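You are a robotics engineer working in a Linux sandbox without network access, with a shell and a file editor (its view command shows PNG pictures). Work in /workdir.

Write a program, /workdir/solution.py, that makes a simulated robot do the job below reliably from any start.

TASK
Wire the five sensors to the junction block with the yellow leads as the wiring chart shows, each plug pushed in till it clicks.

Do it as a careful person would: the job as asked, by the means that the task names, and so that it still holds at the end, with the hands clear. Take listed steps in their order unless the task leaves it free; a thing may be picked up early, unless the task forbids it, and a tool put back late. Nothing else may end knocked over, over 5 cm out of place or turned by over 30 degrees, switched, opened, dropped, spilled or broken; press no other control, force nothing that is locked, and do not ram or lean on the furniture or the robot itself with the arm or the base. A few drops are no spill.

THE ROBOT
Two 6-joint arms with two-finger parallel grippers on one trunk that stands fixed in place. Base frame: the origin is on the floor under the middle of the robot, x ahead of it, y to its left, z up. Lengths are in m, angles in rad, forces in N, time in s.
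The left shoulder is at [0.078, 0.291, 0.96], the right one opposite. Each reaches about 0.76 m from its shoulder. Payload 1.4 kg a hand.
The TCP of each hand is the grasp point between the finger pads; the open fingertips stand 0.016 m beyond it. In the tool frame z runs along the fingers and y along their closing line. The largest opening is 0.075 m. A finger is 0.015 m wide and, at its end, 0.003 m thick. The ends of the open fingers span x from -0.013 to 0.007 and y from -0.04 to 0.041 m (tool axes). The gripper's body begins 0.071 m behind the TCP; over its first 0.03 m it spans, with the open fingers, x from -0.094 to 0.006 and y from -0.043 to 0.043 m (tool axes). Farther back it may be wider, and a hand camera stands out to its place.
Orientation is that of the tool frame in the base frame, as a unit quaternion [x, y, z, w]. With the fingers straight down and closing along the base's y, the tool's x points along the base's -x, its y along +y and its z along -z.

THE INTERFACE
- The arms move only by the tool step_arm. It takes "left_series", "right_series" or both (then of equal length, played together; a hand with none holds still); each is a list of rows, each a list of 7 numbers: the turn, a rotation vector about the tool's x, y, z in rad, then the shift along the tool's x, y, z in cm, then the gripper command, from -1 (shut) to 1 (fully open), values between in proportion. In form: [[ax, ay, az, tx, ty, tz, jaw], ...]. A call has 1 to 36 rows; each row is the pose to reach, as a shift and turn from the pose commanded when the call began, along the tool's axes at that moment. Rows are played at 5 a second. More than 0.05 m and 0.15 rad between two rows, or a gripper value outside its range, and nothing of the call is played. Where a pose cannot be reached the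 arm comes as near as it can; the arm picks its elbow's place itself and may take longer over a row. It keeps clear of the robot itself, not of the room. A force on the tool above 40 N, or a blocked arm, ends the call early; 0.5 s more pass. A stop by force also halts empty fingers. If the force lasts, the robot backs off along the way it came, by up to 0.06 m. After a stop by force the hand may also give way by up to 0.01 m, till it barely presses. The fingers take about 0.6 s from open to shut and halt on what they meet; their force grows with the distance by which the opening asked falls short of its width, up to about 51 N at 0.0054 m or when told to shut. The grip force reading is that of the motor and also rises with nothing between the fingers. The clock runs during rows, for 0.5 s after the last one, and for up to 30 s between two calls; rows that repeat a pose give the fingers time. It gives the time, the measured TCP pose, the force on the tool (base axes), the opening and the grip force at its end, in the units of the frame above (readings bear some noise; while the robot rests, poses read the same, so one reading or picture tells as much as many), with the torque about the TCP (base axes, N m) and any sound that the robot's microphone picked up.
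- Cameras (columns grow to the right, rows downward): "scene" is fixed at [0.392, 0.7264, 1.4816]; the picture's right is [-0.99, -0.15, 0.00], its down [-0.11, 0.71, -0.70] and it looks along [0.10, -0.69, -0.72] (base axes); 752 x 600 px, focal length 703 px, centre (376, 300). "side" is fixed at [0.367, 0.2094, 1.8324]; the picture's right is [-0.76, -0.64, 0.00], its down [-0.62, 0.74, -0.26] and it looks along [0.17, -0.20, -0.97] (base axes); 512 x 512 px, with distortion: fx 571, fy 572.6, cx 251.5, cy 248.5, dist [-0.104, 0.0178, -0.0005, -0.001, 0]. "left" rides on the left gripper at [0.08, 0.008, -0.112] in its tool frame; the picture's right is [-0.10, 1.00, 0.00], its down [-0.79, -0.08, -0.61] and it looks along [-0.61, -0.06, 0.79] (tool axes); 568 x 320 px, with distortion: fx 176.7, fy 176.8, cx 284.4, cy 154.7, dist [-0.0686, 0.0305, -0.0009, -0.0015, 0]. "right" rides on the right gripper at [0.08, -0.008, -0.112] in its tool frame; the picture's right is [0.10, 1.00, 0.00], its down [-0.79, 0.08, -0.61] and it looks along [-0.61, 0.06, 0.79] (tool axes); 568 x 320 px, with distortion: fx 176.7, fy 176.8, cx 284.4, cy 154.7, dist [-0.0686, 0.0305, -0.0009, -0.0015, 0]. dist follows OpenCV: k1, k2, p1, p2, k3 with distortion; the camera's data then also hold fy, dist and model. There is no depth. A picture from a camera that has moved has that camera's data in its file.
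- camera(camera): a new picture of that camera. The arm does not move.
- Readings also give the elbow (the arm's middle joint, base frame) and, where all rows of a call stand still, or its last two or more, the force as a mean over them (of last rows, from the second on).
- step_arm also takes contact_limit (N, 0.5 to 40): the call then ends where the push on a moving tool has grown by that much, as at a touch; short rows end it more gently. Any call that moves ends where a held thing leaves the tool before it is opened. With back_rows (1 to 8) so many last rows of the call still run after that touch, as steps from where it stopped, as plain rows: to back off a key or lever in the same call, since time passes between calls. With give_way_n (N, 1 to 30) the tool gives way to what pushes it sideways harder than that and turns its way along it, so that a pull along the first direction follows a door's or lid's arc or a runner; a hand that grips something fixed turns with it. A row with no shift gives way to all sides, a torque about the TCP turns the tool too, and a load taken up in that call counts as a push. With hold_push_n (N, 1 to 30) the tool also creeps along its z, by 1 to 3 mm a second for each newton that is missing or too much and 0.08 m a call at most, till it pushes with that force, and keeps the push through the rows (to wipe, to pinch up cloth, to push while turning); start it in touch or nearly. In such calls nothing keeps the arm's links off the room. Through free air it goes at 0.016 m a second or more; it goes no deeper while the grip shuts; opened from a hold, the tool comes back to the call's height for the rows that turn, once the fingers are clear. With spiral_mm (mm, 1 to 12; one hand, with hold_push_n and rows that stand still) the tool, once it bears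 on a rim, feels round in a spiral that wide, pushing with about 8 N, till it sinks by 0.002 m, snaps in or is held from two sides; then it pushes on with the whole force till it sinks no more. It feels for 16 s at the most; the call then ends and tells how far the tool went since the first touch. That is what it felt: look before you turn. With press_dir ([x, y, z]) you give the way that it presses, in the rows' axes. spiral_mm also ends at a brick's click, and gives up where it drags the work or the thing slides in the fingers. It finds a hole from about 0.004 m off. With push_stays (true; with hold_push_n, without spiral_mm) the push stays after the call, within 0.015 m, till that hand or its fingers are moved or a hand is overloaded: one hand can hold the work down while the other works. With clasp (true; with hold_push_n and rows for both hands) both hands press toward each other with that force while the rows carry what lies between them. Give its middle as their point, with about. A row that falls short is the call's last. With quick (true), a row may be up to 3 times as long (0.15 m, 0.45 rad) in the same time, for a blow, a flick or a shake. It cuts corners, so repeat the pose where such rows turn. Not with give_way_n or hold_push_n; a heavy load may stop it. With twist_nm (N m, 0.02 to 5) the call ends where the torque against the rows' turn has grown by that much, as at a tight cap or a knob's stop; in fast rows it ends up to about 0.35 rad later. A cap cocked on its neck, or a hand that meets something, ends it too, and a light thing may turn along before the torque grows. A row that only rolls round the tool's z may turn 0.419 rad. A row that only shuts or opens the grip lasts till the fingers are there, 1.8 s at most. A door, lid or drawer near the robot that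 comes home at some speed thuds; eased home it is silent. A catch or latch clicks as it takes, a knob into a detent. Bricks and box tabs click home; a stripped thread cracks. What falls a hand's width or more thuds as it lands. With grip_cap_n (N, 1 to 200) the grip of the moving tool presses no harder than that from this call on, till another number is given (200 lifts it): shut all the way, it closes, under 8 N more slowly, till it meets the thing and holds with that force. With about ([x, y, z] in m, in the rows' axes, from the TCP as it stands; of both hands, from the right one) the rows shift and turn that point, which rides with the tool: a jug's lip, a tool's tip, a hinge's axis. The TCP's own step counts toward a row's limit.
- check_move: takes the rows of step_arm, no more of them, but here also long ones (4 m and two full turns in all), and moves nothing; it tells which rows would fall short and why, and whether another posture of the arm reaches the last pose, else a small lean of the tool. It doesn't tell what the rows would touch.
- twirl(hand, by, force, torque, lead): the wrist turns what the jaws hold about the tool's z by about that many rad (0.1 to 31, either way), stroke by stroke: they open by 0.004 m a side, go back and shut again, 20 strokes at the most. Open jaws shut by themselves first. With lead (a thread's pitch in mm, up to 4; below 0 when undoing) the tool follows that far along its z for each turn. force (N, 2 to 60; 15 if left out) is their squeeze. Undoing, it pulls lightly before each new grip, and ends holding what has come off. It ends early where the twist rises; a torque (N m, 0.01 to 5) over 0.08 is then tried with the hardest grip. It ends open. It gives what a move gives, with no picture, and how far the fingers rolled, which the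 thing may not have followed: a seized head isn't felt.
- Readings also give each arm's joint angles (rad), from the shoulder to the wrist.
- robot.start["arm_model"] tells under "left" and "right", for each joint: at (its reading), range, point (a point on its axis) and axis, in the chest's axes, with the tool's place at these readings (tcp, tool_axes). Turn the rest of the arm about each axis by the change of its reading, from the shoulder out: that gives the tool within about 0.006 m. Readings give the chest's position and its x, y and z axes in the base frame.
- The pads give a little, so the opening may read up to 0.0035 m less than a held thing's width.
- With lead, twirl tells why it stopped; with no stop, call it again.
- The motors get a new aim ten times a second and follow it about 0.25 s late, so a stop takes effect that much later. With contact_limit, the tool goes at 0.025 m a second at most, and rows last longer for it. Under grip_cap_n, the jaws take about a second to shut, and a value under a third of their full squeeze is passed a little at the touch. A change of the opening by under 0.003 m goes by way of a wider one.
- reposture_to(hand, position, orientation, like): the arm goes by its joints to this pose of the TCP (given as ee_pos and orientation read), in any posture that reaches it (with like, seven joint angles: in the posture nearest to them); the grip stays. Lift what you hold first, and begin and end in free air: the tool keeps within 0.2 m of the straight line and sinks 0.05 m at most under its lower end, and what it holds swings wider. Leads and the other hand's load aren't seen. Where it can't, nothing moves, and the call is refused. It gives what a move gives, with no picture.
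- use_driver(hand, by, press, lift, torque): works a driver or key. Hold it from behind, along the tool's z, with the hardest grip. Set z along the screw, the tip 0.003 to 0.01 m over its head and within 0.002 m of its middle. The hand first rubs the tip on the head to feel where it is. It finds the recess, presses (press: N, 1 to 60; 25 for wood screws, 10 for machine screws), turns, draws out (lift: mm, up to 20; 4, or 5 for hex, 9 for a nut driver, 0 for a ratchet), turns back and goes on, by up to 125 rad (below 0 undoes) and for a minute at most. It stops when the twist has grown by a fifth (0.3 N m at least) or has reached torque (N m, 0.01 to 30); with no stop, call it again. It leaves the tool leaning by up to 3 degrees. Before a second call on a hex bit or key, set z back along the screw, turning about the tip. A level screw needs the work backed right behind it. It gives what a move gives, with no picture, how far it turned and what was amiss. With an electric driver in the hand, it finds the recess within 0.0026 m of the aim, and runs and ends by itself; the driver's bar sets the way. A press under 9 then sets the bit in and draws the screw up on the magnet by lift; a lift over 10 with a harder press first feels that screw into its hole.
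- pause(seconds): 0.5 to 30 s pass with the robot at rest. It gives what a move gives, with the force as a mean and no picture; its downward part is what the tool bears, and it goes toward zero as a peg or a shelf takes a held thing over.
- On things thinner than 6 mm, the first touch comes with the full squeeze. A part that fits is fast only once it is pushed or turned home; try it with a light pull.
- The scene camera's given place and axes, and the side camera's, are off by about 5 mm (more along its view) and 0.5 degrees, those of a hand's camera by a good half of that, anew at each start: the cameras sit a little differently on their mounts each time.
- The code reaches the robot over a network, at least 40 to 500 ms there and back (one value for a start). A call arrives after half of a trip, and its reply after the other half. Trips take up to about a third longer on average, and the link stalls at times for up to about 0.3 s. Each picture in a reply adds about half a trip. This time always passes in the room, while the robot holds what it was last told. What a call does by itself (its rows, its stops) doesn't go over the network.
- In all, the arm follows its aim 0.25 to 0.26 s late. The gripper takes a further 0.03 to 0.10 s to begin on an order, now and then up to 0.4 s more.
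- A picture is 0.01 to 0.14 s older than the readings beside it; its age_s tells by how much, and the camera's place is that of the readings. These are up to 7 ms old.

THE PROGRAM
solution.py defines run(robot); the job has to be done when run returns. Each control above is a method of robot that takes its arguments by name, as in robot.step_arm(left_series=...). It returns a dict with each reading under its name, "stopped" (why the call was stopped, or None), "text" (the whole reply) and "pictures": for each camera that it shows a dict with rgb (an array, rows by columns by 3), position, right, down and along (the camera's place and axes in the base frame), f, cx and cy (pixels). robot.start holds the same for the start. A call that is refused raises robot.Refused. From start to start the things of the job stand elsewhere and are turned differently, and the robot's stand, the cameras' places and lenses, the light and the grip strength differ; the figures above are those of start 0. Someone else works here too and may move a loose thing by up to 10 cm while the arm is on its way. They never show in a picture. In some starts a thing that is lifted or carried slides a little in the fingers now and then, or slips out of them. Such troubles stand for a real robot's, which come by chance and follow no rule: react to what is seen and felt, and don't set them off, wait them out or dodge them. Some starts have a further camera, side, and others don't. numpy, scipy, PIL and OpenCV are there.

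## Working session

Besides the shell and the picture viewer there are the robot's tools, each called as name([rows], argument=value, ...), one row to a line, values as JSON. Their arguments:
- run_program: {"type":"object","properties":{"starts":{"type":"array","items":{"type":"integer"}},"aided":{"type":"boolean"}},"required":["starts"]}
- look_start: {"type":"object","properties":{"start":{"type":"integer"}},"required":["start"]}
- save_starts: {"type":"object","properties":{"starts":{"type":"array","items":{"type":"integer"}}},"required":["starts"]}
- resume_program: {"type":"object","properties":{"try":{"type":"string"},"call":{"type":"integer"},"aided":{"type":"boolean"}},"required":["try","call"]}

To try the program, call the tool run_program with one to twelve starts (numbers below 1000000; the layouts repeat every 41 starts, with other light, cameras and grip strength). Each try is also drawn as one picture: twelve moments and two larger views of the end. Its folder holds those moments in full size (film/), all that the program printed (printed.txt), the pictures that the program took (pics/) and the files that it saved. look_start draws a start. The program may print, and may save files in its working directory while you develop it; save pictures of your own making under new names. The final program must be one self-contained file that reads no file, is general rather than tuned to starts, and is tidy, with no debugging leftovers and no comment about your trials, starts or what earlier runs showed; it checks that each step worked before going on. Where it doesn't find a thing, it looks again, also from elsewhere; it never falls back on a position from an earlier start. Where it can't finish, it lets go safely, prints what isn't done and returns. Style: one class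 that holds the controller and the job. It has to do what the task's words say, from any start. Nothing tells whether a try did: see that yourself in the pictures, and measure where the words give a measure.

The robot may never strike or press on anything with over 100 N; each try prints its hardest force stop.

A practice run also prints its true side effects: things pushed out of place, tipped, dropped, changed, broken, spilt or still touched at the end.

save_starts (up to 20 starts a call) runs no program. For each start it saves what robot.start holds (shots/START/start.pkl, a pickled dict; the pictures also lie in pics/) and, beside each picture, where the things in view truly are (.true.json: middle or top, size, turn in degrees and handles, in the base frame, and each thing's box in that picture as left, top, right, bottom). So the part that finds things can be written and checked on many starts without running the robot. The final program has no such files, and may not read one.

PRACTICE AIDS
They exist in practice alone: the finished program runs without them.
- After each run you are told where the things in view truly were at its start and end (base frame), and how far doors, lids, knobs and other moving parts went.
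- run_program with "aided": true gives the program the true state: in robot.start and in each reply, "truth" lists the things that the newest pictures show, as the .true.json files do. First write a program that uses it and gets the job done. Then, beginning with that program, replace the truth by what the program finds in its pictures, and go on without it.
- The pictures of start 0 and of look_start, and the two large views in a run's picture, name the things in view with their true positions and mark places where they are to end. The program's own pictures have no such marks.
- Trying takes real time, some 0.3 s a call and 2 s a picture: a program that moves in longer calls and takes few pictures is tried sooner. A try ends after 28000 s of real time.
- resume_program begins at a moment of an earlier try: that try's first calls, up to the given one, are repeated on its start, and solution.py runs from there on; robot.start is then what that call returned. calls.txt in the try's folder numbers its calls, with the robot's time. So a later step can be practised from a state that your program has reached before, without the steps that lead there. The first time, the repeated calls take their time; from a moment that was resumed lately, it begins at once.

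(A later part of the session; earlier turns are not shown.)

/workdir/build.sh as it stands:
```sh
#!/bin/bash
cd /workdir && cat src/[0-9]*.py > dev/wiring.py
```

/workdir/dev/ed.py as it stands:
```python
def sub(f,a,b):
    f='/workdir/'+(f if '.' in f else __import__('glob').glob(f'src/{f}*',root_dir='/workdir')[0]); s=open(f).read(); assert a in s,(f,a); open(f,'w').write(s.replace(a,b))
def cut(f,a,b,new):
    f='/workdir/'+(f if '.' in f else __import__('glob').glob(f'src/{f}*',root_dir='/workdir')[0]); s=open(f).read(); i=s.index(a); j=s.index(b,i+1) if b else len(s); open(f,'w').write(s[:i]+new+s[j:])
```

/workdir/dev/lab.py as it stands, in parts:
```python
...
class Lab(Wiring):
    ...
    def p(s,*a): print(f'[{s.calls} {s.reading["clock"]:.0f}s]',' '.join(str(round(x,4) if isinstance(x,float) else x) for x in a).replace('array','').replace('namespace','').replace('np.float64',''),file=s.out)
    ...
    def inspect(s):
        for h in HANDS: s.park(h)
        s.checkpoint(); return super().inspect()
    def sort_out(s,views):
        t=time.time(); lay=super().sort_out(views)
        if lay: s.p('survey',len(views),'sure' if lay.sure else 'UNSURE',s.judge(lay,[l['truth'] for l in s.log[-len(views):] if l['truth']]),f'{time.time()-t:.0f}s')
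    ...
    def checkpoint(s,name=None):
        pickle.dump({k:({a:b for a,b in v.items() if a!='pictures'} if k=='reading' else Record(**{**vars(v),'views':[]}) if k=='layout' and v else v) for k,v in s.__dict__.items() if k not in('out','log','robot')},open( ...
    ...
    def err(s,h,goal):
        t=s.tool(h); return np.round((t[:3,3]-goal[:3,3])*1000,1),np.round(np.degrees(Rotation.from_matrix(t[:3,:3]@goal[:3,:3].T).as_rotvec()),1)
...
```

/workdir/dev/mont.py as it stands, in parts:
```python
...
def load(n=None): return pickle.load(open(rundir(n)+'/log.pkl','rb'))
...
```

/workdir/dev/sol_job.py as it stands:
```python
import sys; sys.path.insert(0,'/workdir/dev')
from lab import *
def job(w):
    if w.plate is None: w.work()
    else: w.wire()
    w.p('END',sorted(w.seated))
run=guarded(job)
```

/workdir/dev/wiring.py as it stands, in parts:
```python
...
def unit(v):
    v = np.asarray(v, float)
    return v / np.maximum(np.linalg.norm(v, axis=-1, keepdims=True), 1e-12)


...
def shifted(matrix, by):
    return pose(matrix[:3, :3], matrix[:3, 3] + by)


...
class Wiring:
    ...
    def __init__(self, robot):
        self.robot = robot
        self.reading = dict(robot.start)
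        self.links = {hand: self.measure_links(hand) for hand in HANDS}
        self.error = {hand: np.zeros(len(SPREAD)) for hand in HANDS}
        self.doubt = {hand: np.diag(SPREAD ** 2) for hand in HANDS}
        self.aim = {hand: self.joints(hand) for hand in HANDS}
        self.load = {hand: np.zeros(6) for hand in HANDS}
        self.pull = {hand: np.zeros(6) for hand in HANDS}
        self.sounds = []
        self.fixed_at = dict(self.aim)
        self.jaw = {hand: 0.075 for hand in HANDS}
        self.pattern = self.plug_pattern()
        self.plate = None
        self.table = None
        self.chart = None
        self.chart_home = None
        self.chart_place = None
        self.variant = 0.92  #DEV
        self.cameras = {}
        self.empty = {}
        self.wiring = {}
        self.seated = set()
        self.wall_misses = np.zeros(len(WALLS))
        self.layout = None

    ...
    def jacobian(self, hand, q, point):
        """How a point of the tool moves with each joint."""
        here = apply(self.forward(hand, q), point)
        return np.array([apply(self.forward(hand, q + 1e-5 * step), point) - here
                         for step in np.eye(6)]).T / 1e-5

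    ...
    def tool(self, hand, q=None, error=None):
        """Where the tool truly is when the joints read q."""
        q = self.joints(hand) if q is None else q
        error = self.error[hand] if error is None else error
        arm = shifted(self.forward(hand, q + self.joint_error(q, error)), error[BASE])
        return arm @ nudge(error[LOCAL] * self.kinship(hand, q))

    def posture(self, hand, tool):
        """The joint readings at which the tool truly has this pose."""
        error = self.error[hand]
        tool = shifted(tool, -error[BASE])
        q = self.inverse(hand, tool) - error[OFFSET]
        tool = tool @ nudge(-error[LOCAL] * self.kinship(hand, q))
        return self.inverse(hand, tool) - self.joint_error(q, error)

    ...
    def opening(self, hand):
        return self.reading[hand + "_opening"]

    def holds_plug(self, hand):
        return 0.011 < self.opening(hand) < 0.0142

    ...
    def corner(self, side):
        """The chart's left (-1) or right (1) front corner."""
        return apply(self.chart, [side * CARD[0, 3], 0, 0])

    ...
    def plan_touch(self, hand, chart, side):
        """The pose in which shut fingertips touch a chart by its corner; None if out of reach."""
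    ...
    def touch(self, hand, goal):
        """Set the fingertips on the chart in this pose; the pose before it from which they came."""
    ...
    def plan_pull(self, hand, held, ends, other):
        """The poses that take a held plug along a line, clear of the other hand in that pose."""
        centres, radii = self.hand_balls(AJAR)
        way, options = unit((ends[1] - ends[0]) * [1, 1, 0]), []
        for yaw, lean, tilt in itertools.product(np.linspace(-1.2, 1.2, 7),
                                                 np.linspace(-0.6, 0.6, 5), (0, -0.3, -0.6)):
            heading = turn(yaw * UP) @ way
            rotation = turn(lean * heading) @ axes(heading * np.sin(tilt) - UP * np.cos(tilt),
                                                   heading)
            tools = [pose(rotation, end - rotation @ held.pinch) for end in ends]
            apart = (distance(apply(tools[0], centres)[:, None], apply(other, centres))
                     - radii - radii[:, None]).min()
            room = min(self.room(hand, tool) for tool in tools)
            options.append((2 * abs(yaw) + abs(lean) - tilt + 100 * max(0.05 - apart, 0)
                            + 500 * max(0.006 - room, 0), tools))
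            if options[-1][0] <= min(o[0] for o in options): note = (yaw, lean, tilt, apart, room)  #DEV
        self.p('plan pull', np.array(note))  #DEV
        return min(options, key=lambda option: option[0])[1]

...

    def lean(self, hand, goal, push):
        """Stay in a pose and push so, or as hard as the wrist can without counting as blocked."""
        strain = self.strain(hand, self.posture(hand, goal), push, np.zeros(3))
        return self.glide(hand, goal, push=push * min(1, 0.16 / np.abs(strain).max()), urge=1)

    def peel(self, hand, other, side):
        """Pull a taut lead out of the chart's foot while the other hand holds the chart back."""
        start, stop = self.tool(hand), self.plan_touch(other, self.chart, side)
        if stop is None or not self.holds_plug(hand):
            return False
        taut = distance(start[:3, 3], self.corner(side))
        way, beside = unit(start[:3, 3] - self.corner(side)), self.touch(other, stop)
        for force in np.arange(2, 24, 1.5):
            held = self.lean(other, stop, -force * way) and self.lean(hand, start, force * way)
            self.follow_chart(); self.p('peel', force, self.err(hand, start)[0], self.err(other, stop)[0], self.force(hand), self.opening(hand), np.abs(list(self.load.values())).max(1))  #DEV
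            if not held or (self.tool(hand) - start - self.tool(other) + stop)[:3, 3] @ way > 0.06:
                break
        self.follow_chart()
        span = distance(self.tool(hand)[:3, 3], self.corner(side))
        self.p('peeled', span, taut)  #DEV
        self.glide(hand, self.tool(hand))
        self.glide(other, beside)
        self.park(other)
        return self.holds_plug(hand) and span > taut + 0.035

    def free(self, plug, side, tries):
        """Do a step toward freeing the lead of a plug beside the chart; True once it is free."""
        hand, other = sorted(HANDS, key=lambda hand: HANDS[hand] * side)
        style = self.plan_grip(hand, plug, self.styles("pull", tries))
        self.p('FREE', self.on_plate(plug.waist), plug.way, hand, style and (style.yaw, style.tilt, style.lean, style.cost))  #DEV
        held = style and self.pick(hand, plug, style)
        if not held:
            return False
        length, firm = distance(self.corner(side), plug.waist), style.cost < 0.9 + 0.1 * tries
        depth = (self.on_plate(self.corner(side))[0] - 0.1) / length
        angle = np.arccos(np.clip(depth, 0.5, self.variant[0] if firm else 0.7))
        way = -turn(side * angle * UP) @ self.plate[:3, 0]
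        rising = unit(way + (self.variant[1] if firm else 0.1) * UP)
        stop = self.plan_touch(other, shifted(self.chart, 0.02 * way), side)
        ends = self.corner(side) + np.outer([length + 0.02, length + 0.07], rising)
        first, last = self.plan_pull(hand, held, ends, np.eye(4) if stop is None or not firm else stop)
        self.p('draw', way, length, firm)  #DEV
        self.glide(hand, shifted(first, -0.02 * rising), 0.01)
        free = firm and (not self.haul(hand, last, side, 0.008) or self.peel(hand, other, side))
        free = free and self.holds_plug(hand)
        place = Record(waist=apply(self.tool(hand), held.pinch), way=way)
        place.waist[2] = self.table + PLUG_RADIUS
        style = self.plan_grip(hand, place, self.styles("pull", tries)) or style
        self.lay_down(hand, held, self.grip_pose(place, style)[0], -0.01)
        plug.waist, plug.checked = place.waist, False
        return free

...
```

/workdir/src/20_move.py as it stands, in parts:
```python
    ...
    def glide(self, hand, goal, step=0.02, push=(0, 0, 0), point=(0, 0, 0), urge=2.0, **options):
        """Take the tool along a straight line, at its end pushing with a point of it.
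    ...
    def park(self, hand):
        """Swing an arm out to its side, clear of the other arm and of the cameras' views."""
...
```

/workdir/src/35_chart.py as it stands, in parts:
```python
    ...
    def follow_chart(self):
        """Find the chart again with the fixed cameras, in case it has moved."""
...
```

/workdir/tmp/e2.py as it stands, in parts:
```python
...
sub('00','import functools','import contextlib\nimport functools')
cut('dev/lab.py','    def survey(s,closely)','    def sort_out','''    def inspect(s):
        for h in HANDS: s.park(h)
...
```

```bash
cd /workdir && cp -r src src_bak_036 && python - <<'E'
import sys; sys.path.insert(0,'dev')
from ed import *
sub('00',"        self.variant = 0.92  #DEV\n","")
sub('65',"self.variant[0] if firm else 0.7","0.92 if firm else 0.7")
sub('65',"self.variant[1] if firm else 0.1","0.4 if firm else 0.1")
sub('65',"2 * abs(yaw) + abs(lean) - tilt +","2 * abs(yaw) + abs(lean) + tilt +")
cut('65',"    def lean(self","    def free(self",'''    def lean(self, hand, goal, push):
        """Push from a pose, but not so hard that the wrist counts as blocked; the force met."""
        q = self.posture(hand, goal)
        strain = self.strain(hand, q, push, np.zeros(3))
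        share = min(1, 0.13 / np.abs(strain).max())
        self.glide(hand, goal, push=share * push, urge=1)
        unhindered = self.jacobian(hand, q, np.zeros(3)) @ strain
        moved = (self.tool(hand) - goal)[:3, 3]
        return np.linalg.norm(push) * np.clip(share - moved @ push / (unhindered @ push), 0, 1)

    def peel(self, hand, other, side):
        """Pull a taut lead out of the chart's foot while the other hand holds the chart back."""
        start, stop = self.tool(hand), self.plan_touch(other, self.chart, side)
        if stop is None or not self.holds_plug(hand):
            return False
        way, beside = unit(start[:3, 3] - self.corner(side)), self.touch(other, stop)
        tensions, gone, free = [0], 0, False
        while len(tensions) < 30 and gone < 0.22 and self.holds_plug(hand) and not free:
            force = min(tensions[-1] + 2, 16)
            self.lean(other, stop, -0.8 * force * way)
            tensions.append(self.lean(hand, shifted(start, gone * way), force * way))
            gone = (self.tool(hand) - start)[:3, 3] @ way
            free = gone > 0.06 and max(tensions[-3:]) < 2.5
            self.follow_chart(); self.p('peel', force, tensions[-1], gone, self.err(other, stop)[0], self.force(hand), self.opening(hand), np.abs(list(self.load.values())).max(1))  #DEV
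        self.glide(hand, self.tool(hand))
        self.glide(other, beside)
        self.park(other)
        return free

''')
E
./build.sh; cp dev/sol_job.py solution.py; cat src/35_chart.py src/40_plug.py src/45_held.py
```

```text
    # ------------------------------------------------------------ the wiring chart

    def cards(self, places):
        """The chart's poses for rows of x and y on the plate's axes, and its turn."""
        poses = np.tile(np.eye(4), (len(places), 1, 1))
        poses[:, :3, :3] = turn(places * UP) @ axes((-np.cos(CARD_LEAN), 0, np.sin(CARD_LEAN)),
                                                    (0, -1, 0))
        poses[:, :3, 3] = places * [1, 1, 0] + (TABLE_Z + 4) * MM * UP
        return self.plate @ poses

    def fit_chart(self, views, place, spread, draws):
        """The place near this one where the chart's colours best match the views, and how well."""
        marks = [(SQUARE_X + d, d, 0) for d in (-10, 0, 10)] + [(x, 0, 2) for x in (-201, 170)]
        marks += [(DIGIT_X + 17 * a, 11 * b, 1) for a in (1, -1) for b in (1, -1)]
        marks = np.array([(x, y + d, kind) for x, d, kind in marks for y in ROW_Y])
        kinds, points = np.eye(3)[marks[:, 2]], marks * [MM, MM, 0]
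        maps = [self.colour_maps(view.rgb) for view in views]
        maps = [blur(np.dstack([m[:YELLOW].max(0), m[YELLOW], 0.3 * m[WHITE]]), 1.5) for m in maps]

        def score(offsets):
            cards = self.cards(place + offsets)
            world = points @ cards[:, :3, :3].transpose(0, 2, 1) + cards[:, None, :3, 3]
            seen = sum(sample(m, project(view, world)) for m, view in zip(maps, views))
            return np.sqrt((seen * kinds).sum(2) / len(views)).mean(1)

        offsets, match = self.climb(score, spread, draws)
        return place + offsets, match

    def follow_chart(self):
        """Find the chart again with the fixed cameras, in case it has moved."""
        views = [self.look(name) for name in self.cameras]
        for spread, draws in (([0.03, 0.03, 0.12], 1500), ([0.15, 0.15, 0.8], 30000)):
            place, match = self.fit_chart(views, self.chart_place, spread, draws)
            if match > 0.5:
                self.chart, self.chart_place = self.cards(place[None])[0], place
                self.p('follow', np.round(1000 * (place - self.place0)), round(match, 2))  #DEV
                return
        self.p('chart lost', match)  #DEV

    def read_rows(self, view, card):
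        """For each row of the chart, how well it shows each colour and each digit."""
        patch = np.stack(np.meshgrid(np.arange(-20, 21), np.arange(-22, 23), [0]), -1)[:, :, 0]
        glyphs = [blur(cv2.polylines(np.zeros((35, 27), np.float32), [np.add(digit, (13, 17))],
                                     False, 1, 5), 1.5) for digit in DIGITS]
        palette = np.log(np.array(list(COLOURS.values())[:YELLOW]) + 10)
        maps, votes = self.colour_maps(view.rgb), np.zeros((2, len(ROW_Y), 5))
        for row, y in enumerate(ROW_Y):
            square = project(view, apply(card, (0.3 * patch + (SQUARE_X, y, 0)) * MM))
            if sample(maps[:YELLOW].max(0), square).min() > 0.2:
                tint = np.log(sample(view.rgb, square).mean((0, 1)) + 10)
                votes[0, row] = np.exp(-(tint - palette).var(1) / 0.1)
            field = project(view, apply(card, (patch + (DIGIT_X, y, 0)) * MM))
            ink = -sample(view.rgb[..., :2].mean(2), field, np.nan)
            if np.isfinite(ink).all() and sample(maps[YELLOW], field).mean() > 0.25:
                fits = np.array([cv2.matchTemplate(ink, glyph, cv2.TM_CCOEFF_NORMED).max()
                                 for glyph in glyphs])
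                votes[1, row] = ramp(fits.max(), 0.7, 0.9) * np.exp(25 * (fits - fits.max()))
        return votes

    def read_chart(self, views):
        """Find the chart and read which sensor goes to which port; True if beyond doubt."""
        place, match = self.fit_chart(views, np.array([0.35, 0, 0]), [0.2, 0.3, 0.45], 30000)
        votes = np.zeros((2, len(ROW_Y), 5))
        for view in views:
            seen, _ = self.fit_chart([view], place, [0.015, 0.015, 0.04], 500)
            votes += self.read_rows(view, self.cards(seen[None])[0])
        orders = np.array(list(itertools.permutations(range(5))))
        totals = votes[:, np.arange(5), orders].sum(2)
        self.p('chart', place, match, np.diff(np.sort(totals)[:, -2:]).ravel(), *orders[totals.argmax(1)])  #DEV
        if np.diff(np.sort(totals)[:, -2:]).min() < 0.6:
            return False
        self.chart = self.chart_home = self.cards(place[None])[0]
        self.chart_place = place
        self.place0 = place  #DEV
        for colour, port in orders[totals.argmax(1)].T.tolist():
            self.wiring.update({SENSORS[colour]: port, port: SENSORS[colour]})
        return True

    # ------------------------------------------------------ seeing plugs and leads

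    def camera_in_hand(self, view):
        return view.mount @ nudge(self.error[view.name][MOUNT])

    def finger_mask(self, view):
        """1 where a view is free of its hand's fingers."""
        mask = np.ones(view.rgb.shape[:2], np.float32)
        if view.name in HANDS:
            for side in (1, -1):
                finger = project(view, (FINGER + [0, view.opening / 2, 0]) * [1, side, 1],
                                 self.camera_in_hand(view))
                cv2.fillConvexPoly(mask, cv2.convexHull(np.round(finger).astype(np.int32)), 0)
                mask[int(finger[3, 1]):, 160:-160] = 0
        return mask

    def lead_maps(self, view):
        """How black, metallic and cable-yellow each pixel is against the wood, and if it counts."""
        if not hasattr(view, "maps"):
            rgb = view.rgb + 4
            r, g, b = np.moveaxis(rgb, 2, 0)
            wooden = (r > 1.15 * b) & (r < 2.3 * b) & (g < 0.97 * r) & (g > 0.65 * r) & (r > 60)
            wood = np.median(rgb[wooden], 0) if wooden.sum() > 500 else COLOURS["wood"]
            r, g, b = np.moveaxis(np.log(rgb / wood), 2, 0)
            cable = ramp(g - b, 0.1, 0.35) * ramp(g - r, 0, 0.07) * ramp(g, -1.6, -1.1)
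            black = ramp(np.exp(g), 0.7, 0.3) * (1 - cable) * ramp(b - r, -0.15, 0.15)
            metal = ramp(b - r, 0.04, 0.25) * (1 - 0.6 * black)
            maps = np.dstack([black, metal, cable, np.ones_like(g)]).astype(np.float32)
            view.maps = blur(maps * self.finger_mask(view)[..., None], 0.5)
        return view.maps

    @staticmethod
    def plug_pattern():
        """Points in and around a plug: along, across, pixels further out; each map's weight."""
        rows = []
        for begin, end, radius, look in PLUG:
            count, weights = round((end - begin) / 2.2), np.r_[np.eye(3)[look], -0.5]
            covered = 0.3 * np.eye(4)[CABLE] * (radius > 5)
            for along, side in itertools.product(
                    begin + (np.arange(count) + 0.5) * (end - begin) / count, (1, -1)):
                for share, out in ((0.75, 1.3), (0.25, 2.5)) if radius > 5 else ((0.35, 1.5),):
                    rows.append([along * MM, side * share * radius * MM, 0, *weights + covered])
                    rows.append([along * MM, side * radius * MM, side * out, *-weights])
        rows += [[along * MM, across * MM, 0, -0.5, -1, 0, 0.5]
                 for along in (-1.2, -3) for across in (-1, 0, 1)]
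        rows = np.array(rows)
        return rows[:, :3].T, rows[:, 3:] / (0.5 * len(rows))

    def plug_score(self, view, tips, ways):
        """How well plugs with these tips, pointing these ways, match a view: 1 at best."""
        (along, across, out), weights = self.pattern
        rays = tips - view.pose[:3, 3]
        across = across + out * (rays @ view.pose[:3, 2:3]) / view.K[0, 0]
        points = (tips[:, None] - along[:, None] * ways[:, None]
                  + across[..., None] * unit(np.cross(ways, rays))[:, None])
        return (sample(self.lead_maps(view), project(view, points)) * weights).sum((1, 2))

    @staticmethod
    def climb(score, spread, draws=1500):
        """The offsets within about this spread that maximise a score, and that score."""
        random = np.random.default_rng(0)
        tries = np.vstack([np.zeros(len(spread)), random.uniform(-1, 1, (draws, len(spread)))])
        for width in (0.15, 0.07, 0.03, 0.012, 0):
            values = score(tries * spread)
            best = tries[np.argsort(-values)[:8]]
            tries = np.vstack([best, np.repeat(best, 20, 0)
                               + width * random.normal(size=(160, len(spread)))])
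        return best[0] * spread, values.max()

    def fit_plug(self, view, waist, way, reach, swing, draws=1500):
        """The lying plug that a view shows near this one."""
        def plugs(offsets):
            return waist + offsets * [1, 1, 0], turn(offsets * UP) @ way

        def score(offsets):
            waists, ways = plugs(offsets)
            return self.plug_score(view, waists + WAIST * ways, ways)

        offsets, match = self.climb(score, [reach, reach, swing], draws)
        waist, way = plugs(offsets)
        return Record(waist=waist, way=way, match=match)

    def fit_cable(self, view, waist, way, reach, swing, draws=1500):
        """The stretch of lying cable that a view shows near this one."""
        cable = self.lead_maps(view)[..., CABLE].copy()
        along = np.arange(-0.02, 0.021, 0.004)[:, None]

        def stretches(offsets):
            return waist + offsets[..., :1] * np.cross(UP, way), turn(offsets[..., 1:] * UP) @ way

        def score(offsets):
            waists, ways = stretches(offsets)
            middle, left, right = (
                sample(cable, project(view, (waists + out * np.cross(UP, ways))[:, None]
                                      + along * ways[:, None])) for out in (0, 0.005, -0.005))
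            return (middle - (left + right) / 2).mean(1) - 6 * np.abs(offsets[:, 0])

        offsets, match = self.climb(score, [2.5 * reach, min(swing, 0.5)], draws)
        waist, way = stretches(offsets)
        return Record(waist=waist, way=way, match=match)

    def find_plugs(self, view):
        """All that looks like a plug lying on the table or the plate."""
        cell = 0.002
        grid = np.stack(np.meshgrid(np.arange(-0.14, 0.42, cell), np.arange(-0.56, 0.58, cell),
                                    [TABLE_Z * MM + PLUG_RADIUS], indexing="ij"), -1)[:, :, 0]
        flat = sample(self.lead_maps(view), project(view, apply(self.plate, grid)))
        black = flat[..., BLACK]
        spots = blur(black - cv2.morphologyEx(black, cv2.MORPH_OPEN, np.ones((17, 17))), 2)
        near_cable = cv2.dilate(blur(flat[..., CABLE], 1), np.ones((41, 41))) > 0.15
        peaks = (spots == cv2.dilate(spots, np.ones((5, 5)))) & (spots > 0.25) & near_cable
        eye, plugs = self.on_plate(view.pose[:3, 3]), []
        for place in grid[peaks][np.argsort(-spots[peaks])]:
            ray = place + np.arange(0, 0.08, 0.003)[:, None] * (eye - place) / (eye - place)[2]
            if gap(ray, self.obstacles()).min() > 0.001 and len(plugs) < 40:
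                ray = apply(self.plate, ray)
                waist = ray[2 if self.ground(ray[2]) > self.table else 0]
                plugs.append(self.fit_plug(view, waist, self.plate[:3, 1], 0.007, np.pi, 700))
        return plugs

    def trace(self, view, plugs):
        """Follow the yellow line from each plug's tail.

        Gives the cost of the best lead-long line between each two plugs, and each plug's own line.
        """
        step, bends = 0.008, np.linspace(-0.45, 0.45, 11)
        _, _, cable, valid = np.moveaxis(self.lead_maps(view), 2, 0)
        cable = cable - cv2.morphologyEx(cable, cv2.MORPH_OPEN, np.ones((15, 15)))
        toll = valid - cable + 0.35 * (1 - valid)
        tails = np.array([plug.waist - (TAIL - WAIST) * plug.way for plug in plugs])[:, :2]
        headings = np.array([np.arctan2(plug.way[1], plug.way[0]) for plug in plugs])
        costs, lines = np.full((len(plugs),) * 2, float(LEAD / step)), []
        for index, tail in enumerate(tails):
            paths, heading, cost = tail[None, None], headings[[index]] + np.pi, np.zeros(1)
            for count in range(1, round(LEAD / step) + 3):
                heading = (heading[:, None] + bends).ravel()
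                cost = (cost[:, None] + 4 * bends ** 2).ravel()
                at = (np.repeat(paths[:, -1], len(bends), 0)
                      + step * np.c_[np.cos(heading), np.sin(heading)])
                points = np.c_[at, np.full(len(at), self.table + 0.002 + 0.004 / count)]
                cost = cost + sample(toll, project(view, points[None]), 0.35)[0]
                order = np.argsort(cost)
                cells = np.round(np.c_[at / 0.002, heading / 0.2][order]) @ [1, 2e3, 4e6]
                keep = order[np.sort(np.unique(cells, return_index=True)[1])[:400]]
                at, heading, cost = at[keep], heading[keep], cost[keep]
                paths = np.hstack([paths[keep // len(bends)], at[:, None]])
                arrival = (cost[:, None] + ((at[:, None] - tails) ** 2).sum(2) / 0.005 ** 2
                           + 4 * (1 - np.cos(heading[:, None] - headings))
                           + ((count * step - LEAD) / 0.008) ** 2)
                costs[index] = np.minimum(costs[index], arrival.min(0))
                if count == 28:
                    lines.append(Record(cost=cost[0], points=np.c_[
                        paths[0], np.full(count + 1, self.table + CABLE_RADIUS)]))
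        return np.minimum(costs, costs.T), lines

    @staticmethod
    def plug_edges():
        """Points on a plug's edges: along, facing, across, normal ahead and across, three weights.

        The weights count a step from black to lighter, a step of any kind and a step to yellow.
        """
        rows = [(along, radius * np.cos(angle), radius * np.sin(angle), ahead, 0, *weights)
                for along, radius, angles, ahead, weights in (
                    (0.3, 0.5, (-1.6, 1.6), 1, (0, 5, 0)),
                    (10, 6.3, (-1, -0.8, -0.6, 0.6, 0.8, 1), 1, (0, 3, 0)),
                    (19, 5.8, np.linspace(-0.8, 0.8, 7), 1, (10, 0, 0)),
                    (50.8, 1.9, (-0.4, 0, 0.4), -1, (0, 0, 3))) for angle in angles]
        rows += [(along, 0, side * radius, -taper, side, *weights) for side in (1, -1)
                 for along, radius, taper, weights in (
                     *((s, 6.3, 0, (0, 2, 0)) for s in range(11, 19, 2)),
                     *((s, 5.8, 0, (3, 0, 0)) for s in range(20, 28, 2)),
                     *((41 + s, 5 - 0.55 * s, 0.4, (3, 0, 0)) for s in range(3)),
                     *((45 + s, 3.2 - 0.12 * s, 0.1, (2, 0, 0)) for s in (0, 2, 4)))]
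        return np.array(rows).T * np.array([MM] * 5 + [0.005] * 3)[:, None]

    def held_score(self, view, tips, ways):
        """How well the edges of plugs, given in the tool's frame, match a hand's view."""
        along, facing, across, ahead, outward, *weights = self.plug_edges()[:, :, None]
        eye = self.camera_in_hand(view)
        tips, ways = tips[:, None], ways[:, None]
        rays = unit(tips - along * ways - eye[:3, 3])
        sides = unit(np.cross(ways, rays))
        points = tips - along * ways + facing * np.cross(ways, sides) + across * sides
        normals = 1.1 * (ahead * np.cross(rays, sides) + outward * sides)
        rgb = view.rgb / np.percentile(view.rgb[..., 1], 75)
        image = np.dstack([np.tanh(rgb), np.log(rgb + 0.1) @ [1, 1, -1]]).astype(np.float32)
        step = (sample(image, project(view, points + normals, eye))
                - sample(image, project(view, points - normals, eye)))
        steps = step[..., :3].mean(2), np.abs(step[..., :3]).mean(2), step[..., 3]
        return sum(kind @ weight[:, 0] for kind, weight in zip(steps, weights))

    def surface(self, view, point, normal):
        """A surface of the plate in the frame of a tool that bears on it; None if unseen."""
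        found = self.register(view, np.diag([0.003] * 3 + [0.012] * 3) ** 2)
        if not found:
            return None
        frame = self.camera_in_hand(view) @ np.linalg.inv(view.pose @ nudge(found[0]))
        return Record(point=apply(frame, point), normal=frame[:3, :3] @ normal)

    def see_held(self, views, held, wall=None):
        """How the plug lies in the fingers, by views of it.

        Its distance from the camera follows from a wall that it touched, else from the pinch.
        """
        def plugs(offsets):
            ways = turn(offsets[:, 3:] * [0, 1, 0]) @ held.way
            tips = held.pinch + ways * (np.linalg.norm(held.tip - held.pinch) + offsets[:, 2:3])
            if wall:
                clear = np.minimum(*((tips - along * ways - wall.point) @ wall.normal
                                     for along in (PIN, 0.024)))
                tips = tips + np.outer(PLUG_RADIUS - clear, wall.normal)
            return tips + offsets[:, :3] * [1, 1, 0], ways

        def score(offsets):
            misfit = (np.log1p((offsets[:, 1:] / [0.003, 0.003, 0.1]) ** 2).sum(1)
                      + (offsets[:, 0] / 0.0004) ** 2)
            return (np.mean([self.held_score(view, *plugs(offsets)) for view in views], 0)
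                    - 0.01 * misfit)

        offsets, match = self.climb(score, [0.0006, 0.0025, 0.007, 0.4], 4000)
        (tip,), (way,) = plugs(offsets[None])
        return Record(pinch=tip + way * (way @ (held.pinch - tip)), tip=tip, way=way, match=match)
```

```bash
cd /workdir && python - <<'E'
import sys; sys.path.insert(0,'dev')
from ed import *
sub('dev/lab.py',"        s.checkpoint(); return super().inspect()","        s.checkpoint()\n        if s.calls>getattr(s,'cap',1150): raise TimeoutError('call cap')\n        return super().inspect()")
E
grep -n cap dev/lab.py
```

```text
43:        if s.calls>getattr(s,'cap',1150): raise TimeoutError('call cap')
```

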